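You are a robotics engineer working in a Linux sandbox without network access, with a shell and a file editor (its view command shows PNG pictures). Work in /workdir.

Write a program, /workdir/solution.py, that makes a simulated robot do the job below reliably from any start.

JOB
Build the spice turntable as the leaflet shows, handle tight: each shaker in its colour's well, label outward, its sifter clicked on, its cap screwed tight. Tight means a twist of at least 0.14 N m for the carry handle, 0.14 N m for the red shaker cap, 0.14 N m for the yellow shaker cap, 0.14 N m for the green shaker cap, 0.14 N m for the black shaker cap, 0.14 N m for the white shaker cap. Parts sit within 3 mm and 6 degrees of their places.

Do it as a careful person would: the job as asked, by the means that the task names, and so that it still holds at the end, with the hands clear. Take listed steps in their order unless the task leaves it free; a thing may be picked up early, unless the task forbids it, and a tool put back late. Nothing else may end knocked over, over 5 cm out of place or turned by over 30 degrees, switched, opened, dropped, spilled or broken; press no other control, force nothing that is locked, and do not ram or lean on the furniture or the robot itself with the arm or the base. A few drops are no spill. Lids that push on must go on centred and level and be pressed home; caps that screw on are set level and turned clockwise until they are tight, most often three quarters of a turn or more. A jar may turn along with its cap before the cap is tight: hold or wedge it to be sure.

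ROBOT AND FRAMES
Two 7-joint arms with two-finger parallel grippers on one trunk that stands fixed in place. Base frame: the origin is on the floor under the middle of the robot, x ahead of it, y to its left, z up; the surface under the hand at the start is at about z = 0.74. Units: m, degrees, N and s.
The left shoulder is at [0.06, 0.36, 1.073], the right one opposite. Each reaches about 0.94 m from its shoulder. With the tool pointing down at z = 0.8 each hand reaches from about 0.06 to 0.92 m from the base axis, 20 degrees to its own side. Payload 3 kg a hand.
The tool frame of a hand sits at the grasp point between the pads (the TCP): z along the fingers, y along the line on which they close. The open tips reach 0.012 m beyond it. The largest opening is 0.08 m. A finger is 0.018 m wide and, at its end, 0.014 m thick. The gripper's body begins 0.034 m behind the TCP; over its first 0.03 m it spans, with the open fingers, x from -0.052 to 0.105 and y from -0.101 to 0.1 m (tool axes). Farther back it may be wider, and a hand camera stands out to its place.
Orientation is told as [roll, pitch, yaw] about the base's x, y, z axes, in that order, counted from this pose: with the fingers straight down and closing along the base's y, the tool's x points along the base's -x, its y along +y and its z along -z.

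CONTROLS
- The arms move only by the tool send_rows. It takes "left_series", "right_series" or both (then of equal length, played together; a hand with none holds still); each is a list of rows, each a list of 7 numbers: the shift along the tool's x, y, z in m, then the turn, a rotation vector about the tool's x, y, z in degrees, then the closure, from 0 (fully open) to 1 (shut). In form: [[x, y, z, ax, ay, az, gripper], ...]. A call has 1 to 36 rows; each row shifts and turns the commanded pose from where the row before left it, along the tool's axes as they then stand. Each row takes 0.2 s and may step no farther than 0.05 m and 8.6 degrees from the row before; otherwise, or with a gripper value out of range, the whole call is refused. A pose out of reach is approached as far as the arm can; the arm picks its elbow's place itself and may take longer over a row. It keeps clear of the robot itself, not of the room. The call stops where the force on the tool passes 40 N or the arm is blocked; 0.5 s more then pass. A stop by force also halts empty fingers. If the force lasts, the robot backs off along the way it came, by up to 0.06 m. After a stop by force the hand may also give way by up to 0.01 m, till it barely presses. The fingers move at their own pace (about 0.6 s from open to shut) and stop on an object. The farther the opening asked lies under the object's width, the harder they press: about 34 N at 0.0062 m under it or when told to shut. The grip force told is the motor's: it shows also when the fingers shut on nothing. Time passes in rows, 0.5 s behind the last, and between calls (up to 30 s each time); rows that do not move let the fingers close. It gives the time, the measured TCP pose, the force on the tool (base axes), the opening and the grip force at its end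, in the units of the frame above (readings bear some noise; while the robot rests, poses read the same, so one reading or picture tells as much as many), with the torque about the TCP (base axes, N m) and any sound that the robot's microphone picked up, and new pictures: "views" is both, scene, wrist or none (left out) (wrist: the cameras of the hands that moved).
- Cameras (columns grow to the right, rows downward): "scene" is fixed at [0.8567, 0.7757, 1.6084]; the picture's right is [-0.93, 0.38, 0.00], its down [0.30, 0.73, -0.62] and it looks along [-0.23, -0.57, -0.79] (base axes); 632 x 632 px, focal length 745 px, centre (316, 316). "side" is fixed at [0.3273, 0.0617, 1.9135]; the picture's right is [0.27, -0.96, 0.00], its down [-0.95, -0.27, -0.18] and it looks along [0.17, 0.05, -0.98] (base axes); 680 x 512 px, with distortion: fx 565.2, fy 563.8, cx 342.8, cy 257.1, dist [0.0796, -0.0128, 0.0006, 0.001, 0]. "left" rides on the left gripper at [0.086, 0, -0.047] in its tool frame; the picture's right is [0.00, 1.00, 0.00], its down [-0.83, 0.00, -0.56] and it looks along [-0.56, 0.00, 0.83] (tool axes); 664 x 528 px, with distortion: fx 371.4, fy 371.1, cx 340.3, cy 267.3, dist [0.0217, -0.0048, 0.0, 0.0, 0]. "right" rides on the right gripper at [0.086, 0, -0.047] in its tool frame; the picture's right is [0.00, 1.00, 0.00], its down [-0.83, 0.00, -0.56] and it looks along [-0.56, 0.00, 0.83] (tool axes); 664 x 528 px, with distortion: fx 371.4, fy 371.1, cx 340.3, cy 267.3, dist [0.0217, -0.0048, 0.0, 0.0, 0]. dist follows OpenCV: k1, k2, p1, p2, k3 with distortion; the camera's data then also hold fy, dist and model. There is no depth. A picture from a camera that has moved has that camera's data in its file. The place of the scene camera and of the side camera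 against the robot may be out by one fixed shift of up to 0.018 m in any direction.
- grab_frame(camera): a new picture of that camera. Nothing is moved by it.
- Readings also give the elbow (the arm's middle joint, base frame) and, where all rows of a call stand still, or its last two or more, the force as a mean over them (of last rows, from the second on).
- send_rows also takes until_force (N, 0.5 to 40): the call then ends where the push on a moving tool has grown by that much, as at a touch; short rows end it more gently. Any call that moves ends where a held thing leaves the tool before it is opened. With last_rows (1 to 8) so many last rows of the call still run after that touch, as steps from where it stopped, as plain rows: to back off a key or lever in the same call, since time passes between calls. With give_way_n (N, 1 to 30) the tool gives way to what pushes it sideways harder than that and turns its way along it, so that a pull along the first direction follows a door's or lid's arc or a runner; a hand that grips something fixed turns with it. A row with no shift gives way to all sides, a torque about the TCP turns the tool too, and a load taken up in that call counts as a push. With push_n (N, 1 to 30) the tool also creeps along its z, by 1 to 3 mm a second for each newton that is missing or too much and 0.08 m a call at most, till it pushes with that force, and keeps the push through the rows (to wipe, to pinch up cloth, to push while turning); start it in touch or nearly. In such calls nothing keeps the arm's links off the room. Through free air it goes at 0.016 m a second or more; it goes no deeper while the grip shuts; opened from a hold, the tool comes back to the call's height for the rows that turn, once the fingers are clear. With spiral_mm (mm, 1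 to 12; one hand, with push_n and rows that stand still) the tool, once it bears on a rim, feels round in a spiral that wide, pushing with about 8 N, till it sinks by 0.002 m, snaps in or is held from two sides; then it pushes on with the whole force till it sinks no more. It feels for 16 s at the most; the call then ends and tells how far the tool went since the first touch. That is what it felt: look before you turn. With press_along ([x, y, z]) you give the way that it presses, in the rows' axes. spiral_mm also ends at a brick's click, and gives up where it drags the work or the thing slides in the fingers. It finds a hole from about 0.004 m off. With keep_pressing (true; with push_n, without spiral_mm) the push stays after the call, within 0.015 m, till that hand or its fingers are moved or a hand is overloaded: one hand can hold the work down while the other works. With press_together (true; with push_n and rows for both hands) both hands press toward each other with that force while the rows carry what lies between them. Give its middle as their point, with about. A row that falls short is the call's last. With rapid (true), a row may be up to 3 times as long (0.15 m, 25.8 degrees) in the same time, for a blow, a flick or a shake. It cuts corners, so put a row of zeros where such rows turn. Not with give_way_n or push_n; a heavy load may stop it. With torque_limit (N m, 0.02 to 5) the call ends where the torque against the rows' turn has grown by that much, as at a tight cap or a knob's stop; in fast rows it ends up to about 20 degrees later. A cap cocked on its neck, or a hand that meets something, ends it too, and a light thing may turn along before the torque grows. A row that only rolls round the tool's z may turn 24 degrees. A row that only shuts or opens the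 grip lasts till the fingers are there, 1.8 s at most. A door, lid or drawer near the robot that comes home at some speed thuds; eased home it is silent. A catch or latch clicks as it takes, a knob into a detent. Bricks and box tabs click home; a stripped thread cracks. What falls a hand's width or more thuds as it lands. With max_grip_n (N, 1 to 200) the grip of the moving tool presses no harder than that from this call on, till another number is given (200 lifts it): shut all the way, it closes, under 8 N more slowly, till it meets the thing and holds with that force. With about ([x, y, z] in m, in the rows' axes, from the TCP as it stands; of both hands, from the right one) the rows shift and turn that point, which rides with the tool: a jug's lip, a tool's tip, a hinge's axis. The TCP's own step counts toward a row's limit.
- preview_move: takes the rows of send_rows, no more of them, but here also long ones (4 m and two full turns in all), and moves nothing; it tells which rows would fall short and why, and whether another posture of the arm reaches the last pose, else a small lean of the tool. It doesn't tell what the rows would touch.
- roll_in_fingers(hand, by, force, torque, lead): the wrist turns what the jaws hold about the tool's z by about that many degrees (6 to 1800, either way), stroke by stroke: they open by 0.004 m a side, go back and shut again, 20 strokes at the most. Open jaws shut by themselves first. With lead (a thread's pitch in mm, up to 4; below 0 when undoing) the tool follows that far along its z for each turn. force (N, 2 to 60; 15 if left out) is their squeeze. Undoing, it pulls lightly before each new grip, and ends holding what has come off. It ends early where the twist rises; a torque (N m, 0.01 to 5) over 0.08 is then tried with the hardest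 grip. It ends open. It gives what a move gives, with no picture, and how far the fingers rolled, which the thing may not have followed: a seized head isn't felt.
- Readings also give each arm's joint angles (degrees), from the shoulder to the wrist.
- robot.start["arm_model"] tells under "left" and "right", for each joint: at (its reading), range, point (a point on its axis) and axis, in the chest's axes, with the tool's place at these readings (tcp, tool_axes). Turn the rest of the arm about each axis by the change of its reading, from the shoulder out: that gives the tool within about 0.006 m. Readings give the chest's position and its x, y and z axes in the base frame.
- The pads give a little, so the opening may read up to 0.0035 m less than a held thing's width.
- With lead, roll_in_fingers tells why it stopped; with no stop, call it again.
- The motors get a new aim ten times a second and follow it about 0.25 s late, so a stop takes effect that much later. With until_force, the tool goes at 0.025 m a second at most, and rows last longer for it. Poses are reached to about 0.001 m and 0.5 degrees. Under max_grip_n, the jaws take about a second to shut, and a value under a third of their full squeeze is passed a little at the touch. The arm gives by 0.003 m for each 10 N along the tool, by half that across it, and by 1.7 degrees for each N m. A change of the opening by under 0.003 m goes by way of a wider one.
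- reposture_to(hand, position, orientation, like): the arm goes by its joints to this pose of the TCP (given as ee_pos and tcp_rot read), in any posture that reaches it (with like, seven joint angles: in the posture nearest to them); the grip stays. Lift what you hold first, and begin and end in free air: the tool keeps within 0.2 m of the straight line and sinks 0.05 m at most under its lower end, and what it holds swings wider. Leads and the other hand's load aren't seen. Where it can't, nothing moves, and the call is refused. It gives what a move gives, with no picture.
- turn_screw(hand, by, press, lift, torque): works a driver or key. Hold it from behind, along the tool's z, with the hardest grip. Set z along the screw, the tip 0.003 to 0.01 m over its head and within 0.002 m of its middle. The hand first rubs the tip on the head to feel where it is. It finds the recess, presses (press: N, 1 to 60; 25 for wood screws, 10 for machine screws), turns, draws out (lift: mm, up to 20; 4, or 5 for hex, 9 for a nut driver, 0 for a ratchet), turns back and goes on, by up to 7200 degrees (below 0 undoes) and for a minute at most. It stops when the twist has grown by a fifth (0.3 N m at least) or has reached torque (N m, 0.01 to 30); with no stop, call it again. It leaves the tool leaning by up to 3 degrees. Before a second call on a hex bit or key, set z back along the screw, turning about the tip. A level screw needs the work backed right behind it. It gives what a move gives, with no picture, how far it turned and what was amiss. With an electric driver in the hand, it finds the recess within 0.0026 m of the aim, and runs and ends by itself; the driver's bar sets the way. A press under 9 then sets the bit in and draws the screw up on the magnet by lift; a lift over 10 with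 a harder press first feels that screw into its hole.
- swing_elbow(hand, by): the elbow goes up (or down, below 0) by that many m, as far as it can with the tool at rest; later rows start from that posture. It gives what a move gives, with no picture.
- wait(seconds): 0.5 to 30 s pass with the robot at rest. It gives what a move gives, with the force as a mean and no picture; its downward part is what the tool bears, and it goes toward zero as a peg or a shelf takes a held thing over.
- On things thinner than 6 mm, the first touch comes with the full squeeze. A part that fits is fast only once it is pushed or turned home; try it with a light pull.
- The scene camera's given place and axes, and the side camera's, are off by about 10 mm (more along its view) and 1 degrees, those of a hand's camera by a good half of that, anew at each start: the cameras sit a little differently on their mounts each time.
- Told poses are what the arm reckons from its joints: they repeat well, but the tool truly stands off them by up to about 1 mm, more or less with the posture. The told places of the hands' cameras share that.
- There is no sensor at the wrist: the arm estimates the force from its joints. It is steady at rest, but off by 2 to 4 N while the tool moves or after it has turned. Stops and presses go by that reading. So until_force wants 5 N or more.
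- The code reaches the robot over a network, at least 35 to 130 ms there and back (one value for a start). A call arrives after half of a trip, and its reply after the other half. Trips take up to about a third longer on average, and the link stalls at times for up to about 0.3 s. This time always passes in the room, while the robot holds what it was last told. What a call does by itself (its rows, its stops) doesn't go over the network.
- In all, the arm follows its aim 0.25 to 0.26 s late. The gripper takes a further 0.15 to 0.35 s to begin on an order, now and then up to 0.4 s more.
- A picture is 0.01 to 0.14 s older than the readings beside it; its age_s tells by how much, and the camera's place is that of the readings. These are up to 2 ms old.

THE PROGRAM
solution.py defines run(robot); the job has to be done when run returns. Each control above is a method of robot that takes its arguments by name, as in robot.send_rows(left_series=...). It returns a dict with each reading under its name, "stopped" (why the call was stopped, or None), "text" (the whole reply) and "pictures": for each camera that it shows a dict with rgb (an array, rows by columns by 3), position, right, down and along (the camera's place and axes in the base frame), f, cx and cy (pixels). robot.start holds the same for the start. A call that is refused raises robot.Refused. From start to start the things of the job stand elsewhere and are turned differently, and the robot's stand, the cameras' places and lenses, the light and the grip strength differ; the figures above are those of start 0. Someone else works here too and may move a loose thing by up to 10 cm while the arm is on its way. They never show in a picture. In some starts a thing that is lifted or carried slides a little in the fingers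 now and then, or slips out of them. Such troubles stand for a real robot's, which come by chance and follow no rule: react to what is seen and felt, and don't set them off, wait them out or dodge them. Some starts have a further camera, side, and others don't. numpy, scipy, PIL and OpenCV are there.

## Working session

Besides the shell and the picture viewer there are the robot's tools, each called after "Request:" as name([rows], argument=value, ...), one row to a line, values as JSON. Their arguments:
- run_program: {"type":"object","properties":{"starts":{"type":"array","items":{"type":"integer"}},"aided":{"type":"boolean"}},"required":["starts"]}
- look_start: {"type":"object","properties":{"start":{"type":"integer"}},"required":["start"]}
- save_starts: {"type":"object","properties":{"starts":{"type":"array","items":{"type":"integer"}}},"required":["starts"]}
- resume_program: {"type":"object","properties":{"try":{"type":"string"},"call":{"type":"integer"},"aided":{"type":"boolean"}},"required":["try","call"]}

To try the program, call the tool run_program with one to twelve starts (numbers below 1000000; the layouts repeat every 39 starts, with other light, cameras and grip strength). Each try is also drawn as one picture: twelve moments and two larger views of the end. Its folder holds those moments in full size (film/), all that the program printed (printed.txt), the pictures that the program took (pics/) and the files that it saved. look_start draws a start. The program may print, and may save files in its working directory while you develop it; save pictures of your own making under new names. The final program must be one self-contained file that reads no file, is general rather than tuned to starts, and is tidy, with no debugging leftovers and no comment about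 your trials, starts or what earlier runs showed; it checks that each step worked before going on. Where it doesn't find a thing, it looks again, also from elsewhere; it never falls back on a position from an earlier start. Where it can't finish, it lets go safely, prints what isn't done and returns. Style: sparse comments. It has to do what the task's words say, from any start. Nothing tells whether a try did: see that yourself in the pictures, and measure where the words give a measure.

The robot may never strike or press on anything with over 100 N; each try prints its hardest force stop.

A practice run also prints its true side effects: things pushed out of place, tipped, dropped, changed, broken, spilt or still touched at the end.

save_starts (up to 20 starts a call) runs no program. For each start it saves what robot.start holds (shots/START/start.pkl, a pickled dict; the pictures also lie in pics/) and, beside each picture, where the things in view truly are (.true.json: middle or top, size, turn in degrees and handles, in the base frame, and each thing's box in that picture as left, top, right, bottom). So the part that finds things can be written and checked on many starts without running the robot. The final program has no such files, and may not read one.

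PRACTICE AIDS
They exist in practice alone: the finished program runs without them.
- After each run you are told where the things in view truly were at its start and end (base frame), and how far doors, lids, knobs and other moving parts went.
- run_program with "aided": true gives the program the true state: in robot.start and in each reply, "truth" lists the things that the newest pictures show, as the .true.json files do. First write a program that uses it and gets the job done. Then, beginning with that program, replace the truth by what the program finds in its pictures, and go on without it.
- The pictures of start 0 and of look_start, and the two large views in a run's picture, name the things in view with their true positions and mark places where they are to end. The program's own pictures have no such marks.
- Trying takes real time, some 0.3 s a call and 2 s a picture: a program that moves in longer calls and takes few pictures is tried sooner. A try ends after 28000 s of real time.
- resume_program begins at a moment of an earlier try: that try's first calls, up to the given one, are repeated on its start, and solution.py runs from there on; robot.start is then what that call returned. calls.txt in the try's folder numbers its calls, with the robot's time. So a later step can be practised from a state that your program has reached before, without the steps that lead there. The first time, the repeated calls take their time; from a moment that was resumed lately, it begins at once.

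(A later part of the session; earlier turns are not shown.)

```bash
cd /workdir && cat src/e_scene.py src/f_hand.py src/g_plan.py
```

```text
# ---------------------------------------------------------------- finding things

LOOSE = (5, 5, 3, 8, 8, 8)
LEVEL = (5, 5, 0.5, 0.02, 0.02, 8)
LEANS = {"ring": (16,), "sifter": (24, 37), "cap": (22,), "shaker": (18,)}
# log(red / green), log(blue / green) and log(brightness / the picture's) for each colour
PLASTIC = np.array([(0.95, -0.1, -0.2), (0.13, -1.05, 0.3), (-0.6, -0.55, -0.15), (0.02, -0.02, -0.6), (0.0, -0.03, 0.55)])
SPICES = np.array([(0.6, -0.15, 0.0), (0.14, -0.62, 0.3), (-0.11, -0.38, -0.1), (0.04, -0.05, -0.2), (0.02, -0.14, 0.45)])


def rested(kind, R, xy, floor):
    shape = SHAPES[kind]
    return Pose(at(xy[:2] - R[:2, 2] * shape.height / 2, floor - (shape.skin @ R[2]).min()), R)


def stances(kind):
    """The ways in which a part can rest: upright, leaning on the board's edge, or lying."""
    shape, floors = SHAPES[kind], (TABLE, BOARD)
    yaws = np.arange(0, shape.period, 0.25 / shape.radius) if shape.period else [0]
    ways = list(product(yaws, [0], floors)) + list(product(range(0, 360, 45), LEANS.get(kind, ()), [TABLE]))
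    if kind in ("shaker", "handle"):
        ways += product(range(0, 360, 10 if kind == "shaker" else 5), [90], floors)
    return [rested(kind, turn(Z * yaw) @ turn(Y * lean), Z, floor) for yaw, lean, floor in ways]


def paint(points, views, others=()):
    seen = []
    for view in views:
        shown = view.shows(points, others)
        if shown.mean() > 0.6:
            red, green, blue = rgb = np.median(view.sample(view.project(points[shown])[None])[0], axis=0)
            shade = rgb.mean() / view.tone[:view.finger_row:8, ::8].mean()
            seen.append(np.log([red / green, blue / green, shade]) - view.hand.cast)
    return np.median(seen, axis=0) if seen else np.zeros(3)


def colour_of(thing, views, others=()):
    spice = thing.kind == "shaker"
    ring = toward(np.arange(0, 360, 20.0)) * (0.008 if spice else 0.0135) + Z * thing.shape.height * 0.7
    seen = paint(thing.pose.out(ring), views, others)
    hues, shades = np.hsplit(SPICES if spice else PLASTIC, [2])
    hues = hues * np.clip(hues @ seen[:2] / (hues ** 2).sum(1), 0.6, 1.6)[:, None]
    return COLOURS[np.linalg.norm(np.c_[hues - seen[:2], 0.4 * (shades - seen[2])], axis=1).argmin()]


def turn_to_colours(deck, views):
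    """Turns the deck's frame so that each well is where its colour is seen."""
    ring = toward(np.arange(0, 360, 30.0)) * 0.012 + Z * 0.025
    seen = np.array([paint((deck.pose @ well).out(ring), views) for well in WELLS.values()])
    steps = min(range(5), key=lambda step: np.abs(np.roll(seen, -step, axis=0) - PLASTIC).sum())
    deck.pose = deck.pose @ Pose(R=turn(Z * 72 * steps))


def print_on_faces(shaker, views, others=()):
    """How much print each of a shaker's four faces shows; nan for a face that was not seen well."""
    across, up = np.meshgrid(np.linspace(-0.013, 0.013, 27), np.linspace(0.012, 0.054, 43))
    patch = np.c_[np.full(across.size, 0.021), across.ravel(), up.ravel()]
    prints = []
    for side in range(4):
        face = shaker.pose @ Pose(R=turn(Z * 90 * side))
        points, seen = face.out(patch), []
        for view in views:
            sight = view.camera.p - points.mean(0)
            sharpness = unit(sight) @ face.R[:, 0] / np.linalg.norm(sight)
            if sharpness > 1.0 and unit(sight) @ face.R[:, 0] > 0.3 and view.shows(points[::11], others).mean() > 0.95:
                grey = np.log(view.sample(view.project(points).reshape(43, 27, 2)).mean(2))
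                lines = grey.mean(1)
                dips = [min(lines[row - 6:row].max(), lines[row:row + 7].max()) - lines[row] for row in range(27, 34)]
                seen.append((sharpness, max(dips)))
        prints.append(np.median([amount for _, amount in sorted(seen)[-3:]]) if seen else np.nan)
    return np.array(prints)


class Scene:
    """What is known of the things on the table."""

    def __init__(self):
        self.things = {}

    def __getitem__(self, name):
        return self.things[name]

    def others(self, *names):
        return [thing for name, thing in self.things.items() if name not in names]

    def off_board(self, point):
        """The way from the nearest place on the board to the point."""
        board = self["board"].pose
        local, half = board.into(point) * (1, 1, 0), SHAPES["board"].solids[0].half
        return board.R @ (local - np.clip(local, -half + 0.008, half - 0.008))

    def find_furniture(self, views, relief):
        poses = [Pose(Z * TABLE, turn(Z * yaw)) for yaw in np.arange(-6, 6.1, 0.5)]
        board = max((fit(thing, views, (5, 5, 0.1, 0.01, 0.01, 1)) for thing in relief.candidates("board", poses, 2)),
                    key=attrgetter("match"), default=None)
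        if board is None:
            raise Trouble("the board is not to be seen")
        cards = [board.pose @ Pose((behind, aside, 0), turn(-Y * 54)) @ Pose(X * 0.1485)
                 for behind in (0.156, 0.17) for aside in np.arange(-0.18, 0.19, 0.015)]
        self.things["board"] = board
        self.things["leaflet"] = max((fit(Thing("leaflet", card), views, (5, 5, 1, 0.02, 0.3, 0.5), reaches=(10, 6, 4, 2))
                                      for card in cards), key=attrgetter("match"))

    def polish(self, thing, views):
        """The best fit among the poses that look much like the thing's own."""
        kind, pose, shape = thing.kind, thing.pose, thing.shape
        away, top = self.off_board(thing.middle), pose.out(Z * shape.height)
        on_edge = 0 < np.linalg.norm(away) < shape.radius + 0.01
        floors = (TABLE, BOARD) if on_edge else (TABLE if away.any() else BOARD,)
        trials = [(pose, LOOSE)]
        if pose.tilt > 60:
            for flip, slide, floor in product((0, 180), np.linspace(-0.014, 0.014, 5), floors):
                trials.append((rested(kind, turn(Z * flip) @ pose.R, thing.middle + pose.axis * slide, floor), LOOSE))
        else:
            for yaw, floor in product((-6, 0, 6) if kind == "shaker" else (0,), floors):
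                trials.append((rested(kind, turn(Z * (pose.yaw + yaw)), thing.middle, floor), LEVEL))
            if on_edge and kind in LEANS:
                ways = (-45, -20, 0, 20, 45) if np.abs(away[:2]).min() > 0.002 else (0,)
                for way, lean in product(ways, range(LEANS[kind][0] - 4, LEANS[kind][-1] + 5, 4)):
                    R = turn(toward(heading(away) + way + 90) * lean) @ turn(Z * pose.yaw)
                    trials += [(rested(kind, R, xy, TABLE), LOOSE)
                               for xy in (thing.middle, top - R[:, 2] * shape.height / 2)]
        fits = [fit(Thing(kind, start, thing.colour), views, slack, self.others(thing.name), (4, 3, 2, 2))
                for start, slack in trials]
        return max(fits, key=lambda trial: trial.match + 0.06 * (trial.pose.tilt < 0.1))

    def find(self, names, views, relief):
        """Looks for the named things, and returns the names of those not found."""
        for name in names:
            self.things.pop(name, None)
        doubtful = []

        def admit(thing):
            if not any(thing.overlaps(other) for other in self.others("board")):
                if thing.kind in COLOURED:
                    thing.colour = colour_of(thing, views, self.others())
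                if thing.kind == "deck":
                    turn_to_colours(thing, views)
                if thing.name in names:
                    self.things.setdefault(thing.name, thing)

        for kind in ("foot", "deck", "ring", "cap", "handle", "sifter", "shaker"):
            wanted = {name for name in names if name.endswith(kind)}
            for thing in relief.candidates(kind, stances(kind), 40) if wanted else ():
                if wanted <= set(self.things):
                    break
                if any(thing.overlaps(other) for other in self.others("board")):
                    continue
                if fit(thing, views, LOOSE, self.others()).match > 0.2:
                    thing = self.polish(thing, views)
                    if 0.27 < thing.match < 0.45:
                        thing = self.polish(thing, views)
                    admit(thing) if thing.match > 0.45 else doubtful.append(thing)
        for thing in sorted(doubtful, key=attrgetter("match"), reverse=True):
            if thing.match > 0.33:
                admit(thing)
        return [name for name in names if name not in self.things]


# ---------------------------------------------------------------- the hands

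# width between the pads, height of the pinch on the part, its depth beyond the TCP, squeeze
Grip = namedtuple("Grip", "width pinch depth force")
GRIPS = {
    "ring": Grip(0.056, 0.005, 0.0085, 25),
    "deck": Grip(0.028, 0.020, 0.003, 200),
    "shaker": Grip(0.042, 0.054, 0.002, 30),
    "sifter": Grip(0.034, 0.005, 0.0083, 20),
    "cap": Grip(0.042, 0.010, 0.005, 20),
    "handle": Grip(0.032, 0.099, 0.001, 200),
}
FULL_OPENING = 0.08
LENS = np.array([0.086, 0.0, -0.047])
GAZE = np.array([-0.562, 0.0, 0.827])
GRIPPER = Shape(Solid((20, 101), -60, -34), Solid((32, 103), -105, -60), Solid(48, -280, -105), Solid(88, -165, -120),
                *(Solid(half, low, high, place=Pose(X * x / 1000)) for x, half, low, high in
                  ((-36, (16, 28), -115, -45), (50, (20, 12), -120, -55), (88, (18, 18), -80, -34))))
GRIPPER_SKIN = np.vstack([body.skin(0.011 if body.place.p[2] > -0.1 else 0.025) for body in GRIPPER.bodies])


class Hand:
    """One arm, moved through tool poses; it keeps track of the commanded pose."""

    def __init__(self, robot, name):
        self.robot, self.name = robot, name
        self.side = 1 if name == "left" else -1
        self.shoulder = np.add(robot.start["chest position"], [0.06, 0.36 * self.side, 0.0])
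        self.note(robot.start)
        self.aim, self.opening = self.pose, self.width
        self.mount, self.cast = Pose(), np.zeros(3)
        self.load, self.hold = None, None
        self.rest = Pose(self.shoulder + (0.3, 0.2 * self.side, -0.02), tool_axes(20.0 * self.side))

    def note(self, reply):
        def read(key):
            return np.array(reply[f"{self.name}_{key}"], float)
        axes = Rotation.from_euler("xyz", read("tcp_rot"), degrees=True).as_matrix()
        self.pose = Pose(read("ee_pos"), axes @ DOWN)
        self.force, self.torque = read("wrist_force"), read("torque")
        self.width = float(read("gripper_width"))
        self.stopped, self.text = reply.get("stopped") or "", reply["text"]

    def swivel(self, pose):
        """The tool's yaw, counted from the middle of the last joint's range."""
        yaw = Pose(pose.p, pose.R @ DOWN).yaw
        return wrap(yaw - self.easy_yaw(pose.p))

    def easy_yaw(self, p):
        return heading(p - self.shoulder) - 45.0 * self.side

    def wrist(self, pose):
        flange = pose.p - 0.207 * pose.axis
        out = flange - self.shoulder
        return flange - 0.088 * unit(out - (out @ pose.axis) * pose.axis)

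    def reaches(self, pose, spare=0.0):
        stretch = np.linalg.norm(self.wrist(pose) - self.shoulder)
        return 0.24 < stretch < 0.708 - spare and abs(self.swivel(pose)) < 155

    def between(self, a, b, step, angle):
        """Poses from a to b, turning the way round that the last joint allows."""
        yaws = [self.swivel(e) + self.easy_yaw(e.p) for e in (a, b)]
        leans = [lean_of(-e.axis) for e in (a, b)]
        sweep = np.hypot(yaws[1] - yaws[0], np.linalg.norm(leans[1] - leans[0]))
        count = int(max(np.linalg.norm(b.p - a.p) / step, sweep / angle)) + 1
        while True:
            poses = [Pose(a.p + (b.p - a.p) * t,
                          turn(leans[0] + (leans[1] - leans[0]) * t)
                          @ tool_axes(yaws[0] + (yaws[1] - yaws[0]) * t))
                     for t in np.linspace(0, 1, count + 1)]
            least = min(np.trace(p.R.T @ q.R) for p, q in zip(poses, poses[1:]))
            if least >= 1 + 2 * np.cos(np.radians(angle)):
                return poses[1:]
            count += 1

    def rows(self, path, step, angle):
        """Rows for a path of poses and finger openings."""
        rows, here, opening = [], self.aim, self.opening
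        for stop in path:
            if isinstance(stop, Pose):
                poses = self.between(here, stop, step, angle)
            else:
                poses, opening = [here], stop
            for pose in poses:
                change = here.inverse() @ pose
                spin = Rotation.from_matrix(change.R).as_rotvec(degrees=True)
                closure = np.clip(1 - opening / FULL_OPENING, 0, 1)
                rows.append([round(float(v), 6) for v in (*change.p, *spin, closure)])
                here = pose
        return rows, here, opening

    def can_follow(self, *path):
        rows = self.rows(path, 0.2, 40.0)[0]
        try:
            reply = self.robot.preview_move(**{self.name + "_series": rows})
        except self.robot.Refused:
            return False
        return "every row is in reach" in reply["text"]

    def send(self, *path, step=0.045, angle=8.4, **options):
        """Runs the path, and tells whether it ran to its end."""
        rows, self.aim, self.opening = self.rows(path, step, angle)
        for first in range(0, len(rows), 36):
            self.note(self.robot.send_rows(**{self.name + "_series": rows[first:first + 36]}, **options))
            if self.stopped:
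                break
        miss = self.aim.inverse() @ self.pose
        spin = Rotation.from_matrix(miss.R).as_rotvec(degrees=True)
        astray = max(np.linalg.norm(miss.p) / 0.003, np.linalg.norm(spin) / 1.5)
        if self.stopped or astray > 1: log("   stop", self.name, self.stopped[:90], mm(miss.p), spin.round(1), self.force)  #D
        if self.stopped or astray > 1:
            self.aim = self.pose
        else:
            self.aim = self.aim @ Pose(miss.p / 2, turn(spin / 3))
        if self.load and self.width < GRIPS[self.load.kind].width / 4:
            raise Trouble(f"the {self.load.name} slipped out of the fingers")
        return not self.stopped and astray < 3

    def move(self, *path):
        pace = {} if self.load else {"step": 0.07, "angle": 16, "rapid": True}
        if not self.send(*path, **pace):
            raise Trouble(f"the {self.name} hand did not get where it should")

    def settle(self, goal):
        """Takes out what is left of the way to the goal."""
        for _ in range(3):
            if apart(self.pose.p, goal.p) < 0.0003:
                break
            log("    settle", mm(self.pose.p - goal.p))  #D
            self.aim = Pose(self.pose.p, self.aim.R)
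            self.move(goal)

    def feel(self, goal, force):
        """Moves slowly toward the goal, and tells whether something was met."""
        self.send(goal, step=0.005, until_force=force)
        return bool(self.stopped)

    def shut(self, force):
        self.send(0.0, max_grip_n=force)

    def open(self, opening):
        self.load = None
        self.send(opening)

    def look(self):
        reply = self.robot.grab_frame(camera=self.name)
        keep(reply, self)  #D
        return View(reply["pictures"][self.name], self)

    def viewpoint(self, target, yaw, pitch, distance):
        R = tool_axes(yaw, pitch)
        return Pose(target - R @ (LENS + GAZE * distance), R)


# ---------------------------------------------------------------- planning

Grasp = namedtuple("Grasp", "hand tool opening")


def room(hand, tool, opening, things, load=None):
    """The least gap between the arm, with its load, and the things or the table."""
    body, tips = tool.out(GRIPPER_SKIN), tool.out(fingers(round(opening, 3)).skin)
    wrist = hand.wrist(tool)
    forearm = wrist + np.outer((0, 0.05, 0.1, 0.15), unit(hand.shoulder + Z * 0.1 - wrist))
    low = tips if load is None else np.vstack([tips, tool.out(load)])
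    gaps = [body[:, 2].min() - TABLE - 0.002, wrist[2] - TABLE - 0.085]
    grazing = tips[:, 2].min() < TABLE + 0.0005
    for thing in things:
        if thing.kind == "board":
            gaps.append(thing.distance(body).min() - 0.002)
            grazing |= thing.distance(tips).min() < 0.0005
        elif apart(thing.middle, tool.p) < thing.shape.radius + 0.33:
            top, near = thing.skin[:, 2].max() + 0.03, thing.shape.radius + thing.shape.height + 0.03
            for points, pad in ((body, 0.002), (low, 0.0), (forearm, 0.08)):
                points = points[(points[:, 2] < top + pad) & (np.abs(points - thing.middle).max(1) < near + pad)]
                if len(points):
                    gaps.append(thing.distance(points).min() - pad)
    return -1.0 if grazing else min(gaps)


def backed_off(tool, distance):
    """The tool moved upward in the plane of its pads."""
    return tool.shifted(unit(Z - tool.R[2, 1] * tool.R[:, 1]) * distance)


def grasp_options(thing, hand, skew):
    """Tool poses at the thing that lie within skew degrees of its axis, each with a cost."""
    grip, axis = GRIPS[thing.kind], thing.pose.axis
    lying = thing.pose.tilt > 60
    nudges = [(0, 0, 0), (0, 0, 1.5)]
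    if skew > 30:
        nudges += [(0, 0, 3), (0, 0, 4.5), (0, 5, 0), (0, -5, 0), (0, 5, 3), (0, -5, 3)]
    if lying and thing.kind == "shaker":
        nudges = [(along, 0, up) for along in (0, 6, -8) for up in (0, 4, 8)]
    for around in range(0, 360, 90 if thing.kind == "shaker" else 15):
        closing = thing.pose.R @ toward(around)
        if not thing.shape.period and thing.pose.tilt > 3:
            closing = turn(axis * around) @ unit(lean_of(axis))
        if abs(closing[2]) > (0.1 if lying else 0.33):
            continue
        down = unit(closing[2] * closing - Z)
        ways = [turn(closing * pitch) @ down for pitch in range(-55, 56, 5)]
        for way in [-axis] + [way for way in ways if np.cos(np.radians(skew)) <= -way @ axis < 0.9999]:
            off = np.degrees(np.arccos(np.clip(-way @ axis, -1, 1)))
            tool = Pose(thing.pose.out(Z * grip.pinch) - way * grip.depth, np.c_[np.cross(closing, way), closing, way])
            if way[2] < -0.55 and hand.reaches(tool, 0.004):
                cost = abs(off - 50 * lying) / 10 + 6 * abs(closing[2]) + (hand.swivel(tool) / 130) ** 2
                for along, aside, up in nudges:
                    yield (cost + (abs(along) + abs(aside) + up) / (8 if lying else 2.5), hand,
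                           tool.shifted((axis * along + tool.R[:, 0] * aside + Z * up) / 1000))


def grasps(thing, hands, things, skew):
    """Grasps with room for the hand, the best first."""
    width, waiting = GRIPS[thing.kind].width, []
    options = sorted((option for hand in hands for option in grasp_options(thing, hand, skew)), key=itemgetter(0))
    for cost, hand, tool in options[:2500] + [(np.inf, None, None)]:
        waiting.sort(key=itemgetter(0))
        while waiting and waiting[0][0] <= cost:
            yield waiting.pop(0)[1]
        if hand is None or thing.distance(tool.out(GRIPPER_SKIN)).min() < 0.002:
            continue
        for gap in (0.005,) if thing.kind == "deck" else (0.008, 0.003):
            spare = room(hand, tool, width + 2 * gap, things)
            if spare > 0.001:
                spare = min(spare, room(hand, backed_off(tool, 0.03), width + 2 * gap, things))
            if spare > 0.001:
                tight = max(0.012 - spare, 0) * 300 + (0.008 - gap) * 300
                waiting.append((cost + tight, Grasp(hand, tool, width + 2 * gap)))
            elif spare < -0.005:
                break


def deliveries(hand, thing, hold, seats, things, swivel=0.0):
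    """Tool poses that bring the held thing to one of the seats, the best first."""
    def cost(tool):
        outward = abs(tool.axis @ toward(heading(tool.p - hand.shoulder)))
        return ((hand.swivel(tool) - swivel) / 130) ** 2 + 3 * outward ** 2

    tools = [seat @ hold.inverse() for seat in seats]
    for tool in sorted((tool for tool in tools if hand.reaches(tool, 0.004)), key=cost):
        if room(hand, tool, GRIPS[thing.kind].width + 0.01, things) > 0.005:
            yield tool


def any_way_round(seat):
    return [seat.spun(angle) for angle in range(0, 360, 15)]


def free_spots(scene, thing, hands):
    """Level places where the thing can be set down and taken up again, the best first."""
    board, radius = scene["board"], thing.shape.radius
    spots = board.pose.out(np.array(list(product(np.arange(-0.29, 0.1, 0.02), np.arange(-0.38, 0.5, 0.02), [0]))))
    beyond = (np.abs(board.pose.into(spots)) - board.shape.solids[0].half)[:, :2].max(1)
    spots[:, 2] = np.where(beyond > 0, TABLE, BOARD)
    gap = np.min([other.distance(spots + Z * 0.01) for other in scene.others("board", thing.name)], axis=0)
    gap = np.minimum(gap, np.linalg.norm((spots - scene["foot"].pose.p)[:, :2], axis=1) - 0.12) - radius
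    cost = np.linalg.norm(spots - thing.pose.p, axis=1) / 15 - np.minimum(gap, 0.09)
    chosen = []
    for i in np.argsort(cost):
        tools = [(hand, Pose(spots[i], tool_axes(hand.easy_yaw(spots[i])))) for hand in hands]
        if (gap[i] > 0.025 and abs(beyond[i]) > radius + 0.015 and all(apart(spots[i], spot) > 0.05 for spot in chosen)
                and all(hand.reaches(tool, 0.04) and apart(tool.p, hand.shoulder) > 0.36 for hand, tool in tools)):
            chosen.append(spots[i])
            yield Pose(spots[i])


def route(hand, start, goal, things, load=None):
    """A path over the top of the things."""
    def clear(path):
        poses = [pose for a, b in zip([start] + path, path) for pose in hand.between(a, b, 0.025, 14)]
        return all(room(hand, pose, hand.width, things, load) > needed for pose in poses)

    needed = min(0.015, *(room(hand, end, hand.width, things, load) - 0.002 for end in (start, goal)))
    height = max(start.p[2], goal.p[2])
    lowest = np.vstack([GRIPPER_SKIN[::5], Z * 0.015] + ([] if load is None else [load]))
    hang = max(-(lowest @ pose.R[2]).min() for pose in [start] + hand.between(start, goal, 1.0, 20))
    safe = TABLE + 0.145 + hang if apart(start.p, goal.p) > 0.1 else 0.0
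    if min(start.p[2], goal.p[2]) >= safe and clear([goal]):
        return [goal]
    for z in max(height, safe) + np.arange(0, 0.2, 0.025):
        path = [within_reach(hand, end.at_height(z)) for end in (start, goal) if z > end.p[2] + 0.001] + [goal]
        if clear(path):
            return path
    raise Trouble("there is no free way for the hand")


def within_reach(hand, tool):
    for _ in range(10):
        if np.linalg.norm(hand.wrist(tool) - hand.shoulder) < 0.704:
            break
        tool = tool.shifted(-0.005 * toward(heading(tool.p - hand.shoulder)))
    return tool
```

```bash
cd /workdir && cat src/h_work.py src/i_build.py src/z_debug.py
```

```text
# ---------------------------------------------------------------- looking and handling

# camera places over the left half of the table: x, y, the tool's yaw and pitch
SURVEY = ((0.47, 0.54, 0, 30), (0.47, 0.32, 0, 30), (0.47, 0.10, 0, 30), (0.61, 0.10, 0, 14), (0.62, 0.32, 0, 14),
          (0.62, 0.54, 0, 14), (0.75, 0.48, 75, 26), (0.78, 0.26, 75, 26), (0.76, 0.04, 75, 26))
TABLE_PATCH = (0.24, -0.62), (1.02, 0.8)


class Worker:
    """Looks at things, takes them up and sets them down."""

    def __init__(self, robot):
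        self.robot, self.scene = robot, Scene()
        self.hands = [Hand(robot, "left"), Hand(robot, "right")]
        self.main = self.hands[0]
        self.mounted = []

    def travel(self, hand, goal, opening=None):
        for other in self.hands:
            if other is not hand and goal is not hand.rest and apart(other.pose.p, other.rest.p) > 0.02:
                self.travel(other, other.rest)
        things = [thing for thing in self.scene.others() if thing is not hand.load]
        load = hand.hold.out(hand.load.shape.skin) if hand.load else None
        path = route(hand, hand.aim, goal, things, load)
        if opening is not None and abs(opening - hand.opening) > 0.001:
            path.insert(max(len(path) - 1, 1), opening)
        hand.move(*path)

    def look_from(self, hand, tools, count):
        """Views from the first of the tool poses that the hand can take."""
        things = [thing for thing in self.scene.others() if thing is not hand.load]
        load = hand.hold.out(hand.load.shape.skin) if hand.load else None
        views = []
        for tool in tools:
            if len(views) < count and hand.reaches(tool, 0.004) and room(hand, tool, hand.width, things, load) > 0.01:
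                self.travel(hand, tool)
                views.append(hand.look())
        return views

    def sweep(self, shift=(0.0, 0.0, 0.0)):
        views = []
        for hand in sorted(self.hands, key=lambda hand: hand is self.main):
            tools = [hand.viewpoint(np.add((x, y * hand.side, TABLE + 0.36), shift), yaw * hand.side, pitch, 0.0)
                     for x, y, yaw, pitch in SURVEY]
            views += self.look_from(hand, tools, len(tools))
        return views

    def circle(self, hand, point, count, distance=0.26):
        """Views of a point from several sides."""
        sides = ((0, 5), (60, 25), (-60, 25), (-120, 10), (120, 10), (0, -12), (40, -10), (-40, -10), (-165, 35))
        ahead = heading(point - hand.shoulder)
        return self.look_from(hand, [hand.viewpoint(point, ahead + yaw * hand.side, pitch, distance)
                                     for yaw, pitch in sides], count)

    def survey(self):
        for hand in self.hands:
            self.travel(hand, hand.rest, FULL_OPENING)
        views = self.sweep()
        feet = [fit(foot, views, LEVEL, reaches=(12, 8, 6))
                for foot in Relief(views, *TABLE_PATCH).candidates("foot", stances("foot"), 4)]
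        ring = toward(np.arange(0, 360, 10.0)) * 0.045 + Z * 0.018
        foot = min(feet, key=lambda foot: np.abs(paint(foot.pose.out(ring), views)[:2]).sum(), default=None)
        if foot is None:
            raise Trouble("the foot is not to be seen")
        self.main = hand = min(self.hands, key=lambda hand: apart(hand.shoulder, foot.pose.p))
        ahead = heading(foot.pose.p - hand.shoulder)
        sides = ((85, 10, 0.26), (70, 35, 0.2), (0, -8, 0.28), (0, 0, 0.19), (-80, 25, 0.2), (-90, 50, 0.3),
                 (-165, 22, 0.27))
        views += self.look_from(hand, [hand.viewpoint(foot.middle, ahead + yaw * hand.side, pitch, distance)
                                       for yaw, pitch, distance in sides], len(sides))
        if calibrate(self.hands, views, foot) < 300:
            raise Trouble("the cameras' views do not agree")
        for hand in self.hands:
            hand.cast = paint(foot.pose.out(ring), [view for view in views if view.hand is hand]) * (1, 1, 0)
            log("mount", mm(hand.mount.p), Rotation.from_matrix(hand.mount.R).as_rotvec(degrees=True).round(2), len(views))  #D
        relief = Relief(views, *TABLE_PATCH)
        self.scene.find_furniture(views, relief)
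        if self.scene.find(PARTS, views, relief):
            self.search()
        for thing in self.scene.others(): report("found", thing)  #D
        for thing in self.scene.others():
            if thing.kind == "shaker":
                self.read_label(thing, views)

    def search(self, near=None):
        """Looks for what is missing or has moved: near a place first, then all over the table."""
        if near is not None:
            hand = min(self.hands, key=lambda hand: apart(hand.shoulder, near) - 0.1 * (hand is self.main))
            views = self.circle(hand, at(near, TABLE), 4, 0.33)
            if not self.review(views, near[:2] - 0.22, near[:2] + 0.22):
                return
        for shift in ((-0.03, 0.04, -0.03), (-0.07, -0.05, 0.03)):
            if not self.review(self.sweep(shift), *TABLE_PATCH):
                return

    def review(self, views, low, high):
        scene = self.scene
        missing = [name for name in PARTS if name not in scene.things]
        for thing in scene.others("board", "leaflet", "foot", *self.mounted):
            others = scene.others(thing.name)
            if (sum(view.shows(thing.skin[::9] + Z * 0.001, others).mean() > 0.8 for view in views) > 1
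                    and fit(Thing(thing.kind, thing.pose), views, (1, 1, 1, 1, 1, 1), others, (3, 2, 2)).match < 0.33):
                missing.append(thing.name)
        log("review", missing)  #D
        left = scene.find(missing, views, Relief(views, low, high))
        for name in set(missing) - set(left): report("refound", scene[name])  #D
        return left

    def read_label(self, shaker, views):
        """Turns the shaker's frame so that x points out through its label, if the views tell where that is."""
        prints = print_on_faces(shaker, views, self.scene.others(shaker.name))
        ranked = np.sort(np.nan_to_num(prints))
        log("label", shaker.name, prints.round(2))  #D
        if ranked[-1] > 0.09 + ranked[-2]:
            shaker.pose = shaker.pose @ Pose(R=turn(Z * 90 * np.nanargmax(prints)))
            shaker.labelled = True

    def find_label(self, shaker):
        hand, views = self.main, []
        tools = [hand.viewpoint(shaker.middle, shaker.pose.yaw + side, -8, 0.2) for side in range(0, 360, 45)]
        tools = tools[1::4] + tools[3::4] + tools[::2]
        for tool in tools:
            fresh = self.look_from(hand, [tool], 1)
            if fresh:
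                views += fresh
                self.confirm(shaker, views)
                self.read_label(shaker, views)
            if shaker.labelled:
                return

    def confirm(self, thing, views):
        """Measures a loose thing anew, and searches for it if it is no longer there."""
        slack = (3, 3, 0.1, 0.01, 0.01, 3) if thing.pose.tilt < 3 else (3, 3, 0.3, 2, 2, 3)
        seen = fit(Thing(thing.kind, thing.pose), views, slack, self.scene.others(thing.name))
        log("  confirm", thing.name, mm(seen.middle - thing.middle), round(seen.match, 2), len(views))  #D
        if seen.match < 0.33 or apart(seen.middle, thing.middle) > 0.006:
            del self.scene.things[thing.name]
            self.search(thing.middle)
            raise Moved(f"the {thing.name} has moved")
        thing.pose, thing.match = seen.pose, seen.match

    def steep_view(self, hand, tool, rise):
        """A view from nearly above what lies under the tool pose."""
        back, aside = (unit(tool.R[:, i] * (1, 1, 0)) for i in (0, 1))
        shifts = ((-0.05, 0), (-0.03, 0.035), (-0.03, -0.035), (0, 0.045), (0, -0.045), (0.02, 0.03), (0.02, -0.03))
        return self.look_from(hand, [tool.shifted(back * x + aside * y + Z * z)
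                                     for z in (rise, rise + 0.04) for x, y in shifts], 1)

    def pick(self, thing, grasp):
        hand, tool, opening = grasp
        grip, before = GRIPS[thing.kind], thing.pose
        clear = thing.skin[:, 2].max() - tool.p[2] + 0.018
        log("pick", thing.name, hand.name, "tool", tool.p.round(3), "swivel", round(hand.swivel(tool)), "lean", lean_of(-tool.axis).round(), "open", round(opening, 3))  #D
        views = self.steep_view(hand, tool, clear + 0.06)
        if views:
            self.confirm(thing, views)
        self.travel(hand, backed_off(tool, clear + 0.015), opening)
        last = hand.look()
        self.confirm(thing, [last])
        self.confirm(thing, views + [last])
        report("  seen", thing)  #D
        if thing.kind == "shaker":
            tool = thing.pose @ before.inverse() @ tool
        else:
            tool = tool.shifted(thing.pose.out(Z * grip.pinch) - before.out(Z * grip.pinch))
        hand.move(backed_off(tool, clear))
        if hand.feel(tool, 9) and hand.pose.p[2] > tool.p[2] + 0.003:
            raise Trouble(f"the fingers met something beside the {thing.name}")
        hand.shut(grip.force)
        log("  shut", hand.width, mm(tool.into(hand.pose.p)), hand.force)  #D
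        if abs(hand.width - grip.width + 0.001) > 0.004:
            raise Trouble(f"the fingers did not get hold of the {thing.name}")
        hold = hand.pose.inverse() @ thing.pose
        hand.load, hand.hold = thing, hold.shifted(-Y * hold.out(Z * grip.pinch)[1])
        hand.send(within_reach(hand, hand.aim.shifted(Z * 0.04)), step=0.015)

    def check_hold(self, hand, view):
        """Measures how the load sits in the fingers."""
        thing, view.load = hand.load, None

        def trial(x, z, pitch):
            start = view.tool @ Pose((x / 1000, 0, z / 1000), turn(Y * pitch)) @ hand.hold
            return fit(Thing(thing.kind, start), [view], (2, 0.3, 2, 0.1, 3, 3), axes=view.tool.R, reaches=(4, 3, 2, 2))

        best = max((trial(*start) for start in product((0, -3, 3), (0, 3, 6), (0, -6, 6))), key=attrgetter("match"))
        hold = view.tool.inverse() @ best.pose
        log("  hold", thing.name, "expected", mm(hand.hold.p), "change", mm(hold.p - hand.hold.p), Rotation.from_matrix(hold.R @ hand.hold.R.T).as_rotvec(degrees=True).round(1), round(best.match, 2), round(trial(0, 0, 0).match, 2), "true-exp", truth_in(thing, view.tool, hand.hold))  #D
        if best.match < 0.3:
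            raise Trouble(f"the {thing.name} does not sit well in the fingers")
        hand.hold, view.load = hold, best

    def parking(self, hand, thing, hold):
        things = self.scene.others(thing.name)
        for spot in islice(free_spots(self.scene, thing, {hand, self.main}), 12):
            yield from islice(deliveries(hand, thing, hold, any_way_round(spot), things), 2)

    def set_down(self, hand):
        thing = hand.load
        self.check_hold(hand, hand.look())
        for tool in self.parking(hand, thing, hand.hold):
            if hand.can_follow(hand.aim.shifted(Z * 0.05), tool.shifted(Z * 0.15), tool):
                break
        else:
            raise Trouble(f"there is no place to set the {thing.name} down")
        log("set down", thing.name, tool.p.round(3), "swivel", round(hand.swivel(tool)), "lean", lean_of(-tool.axis).round())  #D
        self.travel(hand, tool.shifted(Z * 0.015))
        hand.feel(tool.shifted(-Z * 0.004), 5)
        log("  landed", mm(hand.pose.p - tool.p), hand.force)  #D
        thing.pose = rested(thing.kind, turn(Z * (tool @ hand.hold).yaw), (tool @ hand.hold).p, (tool @ hand.hold).p[2])
        self.let_go(hand)

    def let_go(self, hand):
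        hand.open(min(hand.width + 0.012, FULL_OPENING))
        hand.send(backed_off(hand.aim, 0.05), step=0.025)

    def move_aside(self, thing):
        """Stands the thing upright on a free spot within the main hand's reach."""
        options = grasps(thing, self.hands, self.scene.others(thing.name), 76)
        for grasp in islice(options, 40):
            hand, tool = grasp.hand, grasp.tool
            end = next(self.parking(hand, thing, tool.inverse() @ thing.pose), None)
            if end and hand.can_follow(tool.shifted(Z * 0.15), tool, tool.shifted(Z * 0.1), end.shifted(Z * 0.15), end):
                self.pick(thing, grasp)
                self.set_down(hand)
                return
        raise Trouble(f"there is no way to take hold of the {thing.name}")


# ---------------------------------------------------------------- the job

# for each kind: how high it sits on its base, and how far it slides on from first touch
SEATS = {"ring": (0.018, 0.045), "deck": (0.027, 0.036), "shaker": (0.007, 0.018),
         "sifter": (0.076, 0.006), "cap": (-0.0025, 0.0115), "handle": (0.032, 0.004)}


class Builder(Worker):
    def base_of(self, thing):
        return self.scene[{"ring": "foot", "deck": "foot", "shaker": "deck", "handle": "deck",
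                           "sifter": f"{thing.colour} shaker", "cap": f"{thing.colour} sifter"}[thing.kind]]

    def seat(self, thing):
        base = self.base_of(thing).pose
        if thing.kind == "shaker":
            base = base @ WELLS[thing.colour]
        return base @ Pose(Z * SEATS[thing.kind][0])

    def delivery(self, thing, hold):
        seat, base = self.seat(thing), self.base_of(thing)
        seats = [seat] if thing.kind == "shaker" else any_way_round(seat)
        things = self.scene.others(thing.name, base.name, f"{thing.colour} shaker")
        swivel = 130.0 if thing.kind in ("cap", "handle") else 20.0 * self.main.side
        return next(deliveries(self.main, thing, hold, seats, things, swivel), None)

    def fetch(self, name):
        """Gets the thing into the main hand, held so that it can go to its seat."""
        for _ in range(4):
            thing = self.scene[name]
            skew = 16 if thing.kind in ("ring", "deck") else 0
            for grasp in islice(grasps(thing, [self.main], self.scene.others(name), skew), 12):
                if thing.kind == "shaker" and not thing.labelled:
                    self.find_label(thing)
                    if not thing.labelled:
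                        break
                if self.delivery(thing, grasp.tool.inverse() @ thing.pose) \
                        and self.main.can_follow(grasp.tool.shifted(Z * 0.1), grasp.tool):
                    return self.pick(thing, grasp)
            self.move_aside(thing)
        raise Trouble(f"the {name} could not be taken up")

    def measure_base(self, base, views):
        before = base.pose
        load = self.main.load
        others = [thing for thing in self.scene.others(base.name) if thing is not load]
        seen = fit(Thing(base.kind, before), views, (3, 3, 0.1, 0.01, 0.01, 3), others, (9, 6, 4, 3, 2, 2))
        log("  base", base.name, mm(seen.pose.p - before.p), round(wrap(seen.pose.yaw - before.yaw), 1), round(seen.match, 2), len(views))  #D
        if seen.match < 0.3:
            raise Trouble(f"the {base.name} is not where it was")
        base.pose, base.match = seen.pose, seen.match
        report("  base", base)  #D
        if base.kind == "deck":
            for name in self.mounted:
                if self.scene[name].colour:
                    self.scene[name].pose = base.pose @ before.inverse() @ self.scene[name].pose

    def insert(self, thing):
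        hand, base, slide = self.main, self.base_of(thing), SEATS[thing.kind][1]
        tool = self.delivery(thing, hand.hold)
        if tool is None:
            raise Trouble(f"the seat of the {thing.name} is out of reach")
        views = [] if thing.kind == "deck" else self.steep_view(hand, tool, slide + 0.06)
        self.travel(hand, tool.shifted(Z * (slide + 0.025)))
        views.append(hand.look())
        self.check_hold(hand, views[-1])
        if thing.colour:
            self.measure_base(self.scene["deck"], views)
        if thing.kind not in ("deck", "shaker"):
            self.measure_base(base, views)
        seat = self.seat(thing)
        if thing.kind != "shaker":
            seat = seat.spun((tool @ hand.hold).yaw - seat.yaw)
        tool = seat @ hand.hold.inverse()
        for shift in [0 * X] + list(toward(np.arange(0, 360, 60.0)) * 0.0015):
            goal = tool.shifted(tool.R @ shift)
            hand.move(goal.shifted(Z * (slide + 0.004)))
            hand.settle(goal.shifted(Z * (slide + 0.004)))
            log("  above", mm(hand.pose.p - goal.p))  #D
            hand.feel(hand.aim.shifted(-Z * (slide + 0.01)), 6)
            log("  down", mm(hand.pose.p - goal.p), hand.force, heard(hand))  #D
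            if hand.pose.p[2] < goal.p[2] + min(slide / 2, 0.004):
                thing.pose = seat
                return
        raise Trouble(f"the {thing.name} did not go on")

    def screw(self, thing, pitch, strokes):
        hand, grip = self.main, GRIPS[thing.kind]
        axis = hand.pose @ hand.hold
        for stroke in range(strokes):
            count = int((hand.swivel(hand.pose) + 140) / 15)
            rows = [[0, 0, 0, 0, 0, 15, 1]] * count
            start = hand.pose
            hand.note(self.robot.send_rows(**{hand.name + "_series": rows}, push_n=4, torque_limit=0.3,
                                           max_grip_n=18 if thing.kind == "cap" else 28))
            wound, end, stopped = hand.torque[2], hand.pose, hand.stopped
            log("  stroke", round(hand.swivel(start) - hand.swivel(end)), mm(end.p - start.p), stopped[:40], hand.force, heard(hand))  #D
            hand.aim = hand.pose
            hand.open(grip.width + 0.012)
            twist = wound - hand.torque[2]
            log("  twist", round(twist, 2), wound, mm(hand.pose.p - end.p))  #D
            hand.aim = hand.pose
            if abs(twist) > 0.2:
                thing.pose = thing.pose.shifted(-Z * (0.005 if thing.kind == "cap" else 0.004))
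                return
            goal = Pose(at(axis.p, end.p[2]), tool_axes(hand.easy_yaw(axis.p) + 135))
            hand.move(goal)
            hand.settle(goal)
            hand.shut(18 if thing.kind == "cap" else 28)
        raise Trouble(f"the {thing.name} did not get tight")

    def install(self, name):
        hand = self.main
        self.fetch(name)
        thing = hand.load
        self.insert(thing)
        self.mounted.append(name)
        if thing.kind in ("cap", "handle"):
            self.screw(thing, 0.003, 5 if thing.kind == "cap" else 9)
        self.let_go(hand)
        views = [hand.look()]
        seen = fit(Thing(thing.kind, thing.pose, thing.colour), views, LEVEL, self.scene.others(name))
        report(f"  placed {mm(seen.pose.p - thing.pose.p)}", seen)  #D
        if thing.kind == "deck":
            self.measure_base(thing, self.circle(hand, thing.middle, 2))

    def stretch(self, point):
        return np.linalg.norm(self.main.wrist(Pose(at(point, TABLE + 0.13), DOWN)) - self.main.shoulder)

    def spin_deck(self, colours):
        """Turns the deck by a seated shaker, to bring the wells of these colours within reach."""
        hand, deck = self.main, self.scene["deck"]

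        def turned(pose, angle):
            return deck.pose.spun(angle) @ deck.pose.inverse() @ pose

        def cost(angle):
            wells = [turned(deck.pose @ WELLS[colour], angle).p for colour in colours]
            return sum(max(self.stretch(well) - 0.675, 0) for well in wells) + abs(angle) * 1e-5

        shakers = [self.scene[name] for name in self.mounted if name.endswith("shaker")]
        for angle, shaker, side in product(sorted(range(-170, 171, 10), key=cost), shakers, range(0, 360, 90)):
            hold = Pose(Z * 0.062, tool_axes(side))
            arc = np.linspace(0, angle, abs(angle) // 5 + 1)
            tools = [turned(shaker.pose @ hold, step) for step in arc]
            if (all(hand.reaches(tool, 0.008) for tool in tools)
                    and all(room(hand, tool, 0.054, self.scene.others(*self.mounted)) > 0.005 for tool in tools[::2])):
                break
        else:
            raise Trouble("the deck cannot be turned")
        log("spin", angle, shaker.name, side)  #D
        views = self.steep_view(hand, tools[0], 0.1)
        self.travel(hand, tools[0].shifted(Z * 0.055), 0.054)
        views.append(hand.look())
        self.measure_base(deck, views)
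        start = self.seat(shaker) @ hold
        if hand.feel(start, 9):
            raise Trouble(f"the fingers met something beside the {shaker.name}")
        hand.shut(15)
        hand.send(*(turned(start, step) for step in arc[1:]))
        log("  spun", hand.force, hand.torque)  #D
        self.let_go(hand)
        for thing in [self.scene[name] for name in self.mounted if self.scene[name].colour] + [deck]:
            thing.pose = turned(thing.pose, angle)
        self.measure_base(deck, self.steep_view(hand, hand.aim, 0.05) or [hand.look()])

    def clear_round_foot(self):
        """Moves away the parts that the finished turntable would hem in."""
        ghost = Thing("turntable", self.scene["foot"].pose)
        for name in PARTS[3:]:
            thing = self.scene.things.get(name)
            if thing and apart(thing.middle, ghost.middle) < 0.2:
                free = next(grasps(thing, self.hands, self.scene.others(name) + [ghost], 76 if thing.pose.tilt > 60 else 20), None)
                if free is None or ghost.distance(thing.skin).min() < 0.008:
                    self.attempt(lambda: self.move_aside(self.scene[name]))

    def attempt(self, step):
        for _ in range(4):
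            try:
                step()
                return True
            except Trouble as trouble:
                log("TROUBLE", trouble)  #D
                self.recover()
        return False

    def recover(self):
        for hand in self.hands:
            thing = hand.load
            if thing and hand.width > GRIPS[thing.kind].width / 4:
                hand.send(hand.aim.shifted(Z * 0.05), step=0.02)
                self.set_down(hand)
            elif thing:
                hand.open(FULL_OPENING)
                del self.scene.things[thing.name]
                self.search(hand.pose.p)
            elif hand.pose.p[2] < TABLE + 0.2:
                self.let_go(hand)

    def build(self):
        if not restore(self):  #D
            self.survey()
            self.clear_round_foot()
        for kind in SEATS:
            names = [name for name in PARTS if name.endswith(kind) and name not in self.mounted]
            while names:
                checkpoint(self)  #D
                names.sort(key=lambda name: self.stretch(self.seat(self.scene[name]).p))
                if kind in COLOURED and self.stretch(self.seat(self.scene[names[0]]).p) > 0.695:
                    self.attempt(lambda: self.spin_deck([name.split()[0] for name in names]))
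                    names.sort(key=lambda name: self.stretch(self.seat(self.scene[name]).p))
                name = names.pop(0)
                if not self.attempt(lambda: self.install(name)):
                    raise Trouble(f"the {name} could not be fitted")


def run(robot):
    robot = Logged(robot)  #D
    builder = Builder(robot)
    try:
        builder.build()
    except Trouble as trouble:
        print("Stopped:", trouble)
    for hand in builder.hands:
        builder.travel(hand, hand.rest)
    print("Not done:", [name for name in PARTS[1:] if name not in builder.mounted])
    log("END")  #D


import pickle, time, os
_D = dict(truth={}, calls=0, t=0.0, t0=time.time(), cpu=0)
np.set_printoptions(suppress=True, linewidth=200)
_N = {'turntable foot':'foot','bearing ring':'ring','turntable deck':'deck','chili shaker':'red shaker','mustard shaker':'yellow shaker','dill shaker':'green shaker','pepper shaker':'black shaker','garlic shaker':'white shaker','carry handle':'handle'}
class Logged:
    def __init__(s, r): s.r = r; s.start = r.start; s.Refused = r.Refused
    def __getattr__(s, n):
        def f(**k):
            _D['calls'] += 1; r = getattr(s.r, n)(**k); _D['t'] = r.get('time_s', _D['t'])
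            if n == 'preview_move' and 'every row is in reach' not in r['text']: log('   preview', r['text'][:150].replace('\n', ' '))
            h = [l for l in r['text'].split('\n') if 'heard' in l and 'snap' not in l]
            if h: log('   HEARD', h)
            return r
        return f
def mm(v): return '[' + ' '.join('%.1f' % (x * 1000) for x in v) + ']'
def log(*a):
    with open('log.txt', 'a') as f: print('%d %.0f' % (_D['calls'], _D['t']), *a, file=f)
    if a[0] == 'END': print('sim', _D['t'], 'real', round(time.time() - _D['t0']), 'cpu', round(time.process_time()), 'calls', _D['calls'])
def keep(reply, hand):
    _D['truth'].update({_N.get(t['name'], t['name'].replace('shaker cap', 'cap')): t for t in reply.get('truth', [])})
    with open('views.pkl', 'ab') as f: pickle.dump(dict(call=_D['calls'], hand=hand.name, tool=(hand.pose.p, hand.pose.R), width=hand.width, load=hand.load and (hand.load.name, hand.hold.p, hand.hold.R), truth=dict(_D['truth']), pic={k: v for k, v in reply['pictures'][hand.name].items() if k != 'rgb'}), f)
def report(tag, k):
    t = _D['truth'].get(k.name)
    log(tag, k.name, k.middle.round(3), 'tilt %.0f match %.2f' % (k.pose.tilt, k.match), *(('err', mm(k.middle - t['centre']), 'tilt', t['tilt'], 'dyaw %.0f' % (wrap(k.pose.yaw - t['yaw'] + 90) * (k.shape.period > 0))) if t else ()))
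def truth_in(k, tool, hold):
    t = _D['truth'].get(k.name)
    return t and (mm(tool.into(np.array(t['centre'])) - hold.out(Z * k.shape.height / 2)), t['tilt'])
def heard(hand): return [l for l in hand.text.split('\n') if 'heard' in l]
def checkpoint(b):
    st = dict(things={n: (k.kind, k.colour, k.pose.p, k.pose.R, k.labelled) for n, k in b.scene.things.items()}, mounted=list(b.mounted), hands=[(h.mount.p, h.mount.R, h.cast) for h in b.hands], main=b.hands.index(b.main), calls=_D['calls'])
    pickle.dump(st, open('state_%d.pkl' % _D['calls'], 'wb')); log('checkpoint')
def restore(b):
    if not RESUME: return False
    st = pickle.load(open(RESUME, 'rb')); _D['calls'] = st['calls']; b.mounted = st['mounted']; b.main = b.hands[st['main']]
    for n, (kind, c, p, R, l) in st['things'].items(): b.scene.things[n] = Thing(kind, Pose(p, R), c); b.scene[n].labelled = l
    for h, (p, R, c) in zip(b.hands, st['hands']): h.mount = Pose(p, R); h.cast = c
    return True
```

```bash
cd /workdir && ls runs/015_start11 | head -30; ls runs/015_start11/pics | head -12; ls runs/015_start11/pics | wc -l; head -c 1500 runs/015_start11/calls.txt; echo; wc -l runs/015_start11/calls.txt; tail -3 runs/015_start11/calls.txt | cut -c1-200; grep checkpoint runs/015_start11/log.txt; df -h /workdir | tail -1
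```

```text
calls.txt
film
film.png
log.txt
pics
printed.txt
solution.py
state_106.pkl
state_133.pkl
state_156.pkl
state_270.pkl
state_317.pkl
state_336.pkl
state_67.pkl
state_86.pkl
views.pkl
000_left.json
000_left.png
000_right.json
000_right.png
000_scene.json
000_scene.png
000_side.json
000_side.png
005_right.json
005_right.png
007_right.json
007_right.png
292
1 1.6 s send_rows
2 3.8 s send_rows
3 5.2 s send_rows
4 5.2 s grab_frame
5 7.4 s send_rows
6 7.5 s grab_frame
7 9.0 s send_rows
8 9.1 s grab_frame
9 11.0 s send_rows
10 11.1 s grab_frame
11 12.5 s send_rows
12 12.5 s grab_frame
13 14.2 s send_rows
14 14.2 s grab_frame
15 15.8 s send_rows
16 15.8 s grab_frame
17 17.2 s send_rows
18 17.3 s grab_frame
19 20.5 s send_rows
20 21.8 s send_rows
21 21.9 s grab_frame
22 23.3 s send_rows
23 23.4 s grab_frame
24 24.7 s send_rows
25 24.8 s grab_frame
26 26.1 s send_rows
27 26.2 s grab_frame
28 27.6 s send_rows
29 27.6 s grab_frame
30 29.0 s send_rows
31 29.1 s grab_frame
32 30.9 s send_rows
33 31.0 s grab_frame
34 32.4 s send_rows
35 32.4 s grab_frame
36 34.3 s send_rows
37 34.4 s grab_frame
38 35.4 s send_rows
39 35.4 s grab_frame
40 37.4 s send_rows
41 37.5 s grab_frame
42 39.2 s send_rows
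43 39.3 s grab_frame
44 41.2 s send_rows
45 41.3 s grab_frame
46 43.0 s send_rows
47 43.1 s grab_frame
48 45.8 s send_rows
49 45.9 s grab_frame
50 76.0 s preview_move
51 76.1 s preview_move
52 76.2 s preview_move
53 76.3 s preview_move
54 78.1 s send_rows
55 78.1 s grab_frame
56 79.5 s send_rows
57 79.6 s grab_frame
58 80.5 s send_rows
59 82.8 s send_rows
60 84.4 s send_rows
61 85.6 s send_rows
62 85.6 s grab_frame
63 86.0 s preview_move
64 89.2 s send_rows
65 90.7 s send_rows
66 91.8 s send_rows
67 93.2 s send_rows
68 94.4 s preview_move
69 97.0 s send_rows
70 97.1 s grab_frame
71 98.3 s send_rows
72 98.3 s grab_frame
73 99.2 s send_rows
74 100.3 s 
782 runs/015_start11/calls.txt
780 612.3 s send_rows
781 613.1 s send_rows
782 615.8 s send_rows
67 93 checkpoint
86 114 checkpoint
106 136 checkpoint
133 165 checkpoint
156 189 checkpoint
270 304 checkpoint
317 355 checkpoint
336 378 checkpoint
/dev/vda        252G  2.2G   79G   3% /
```

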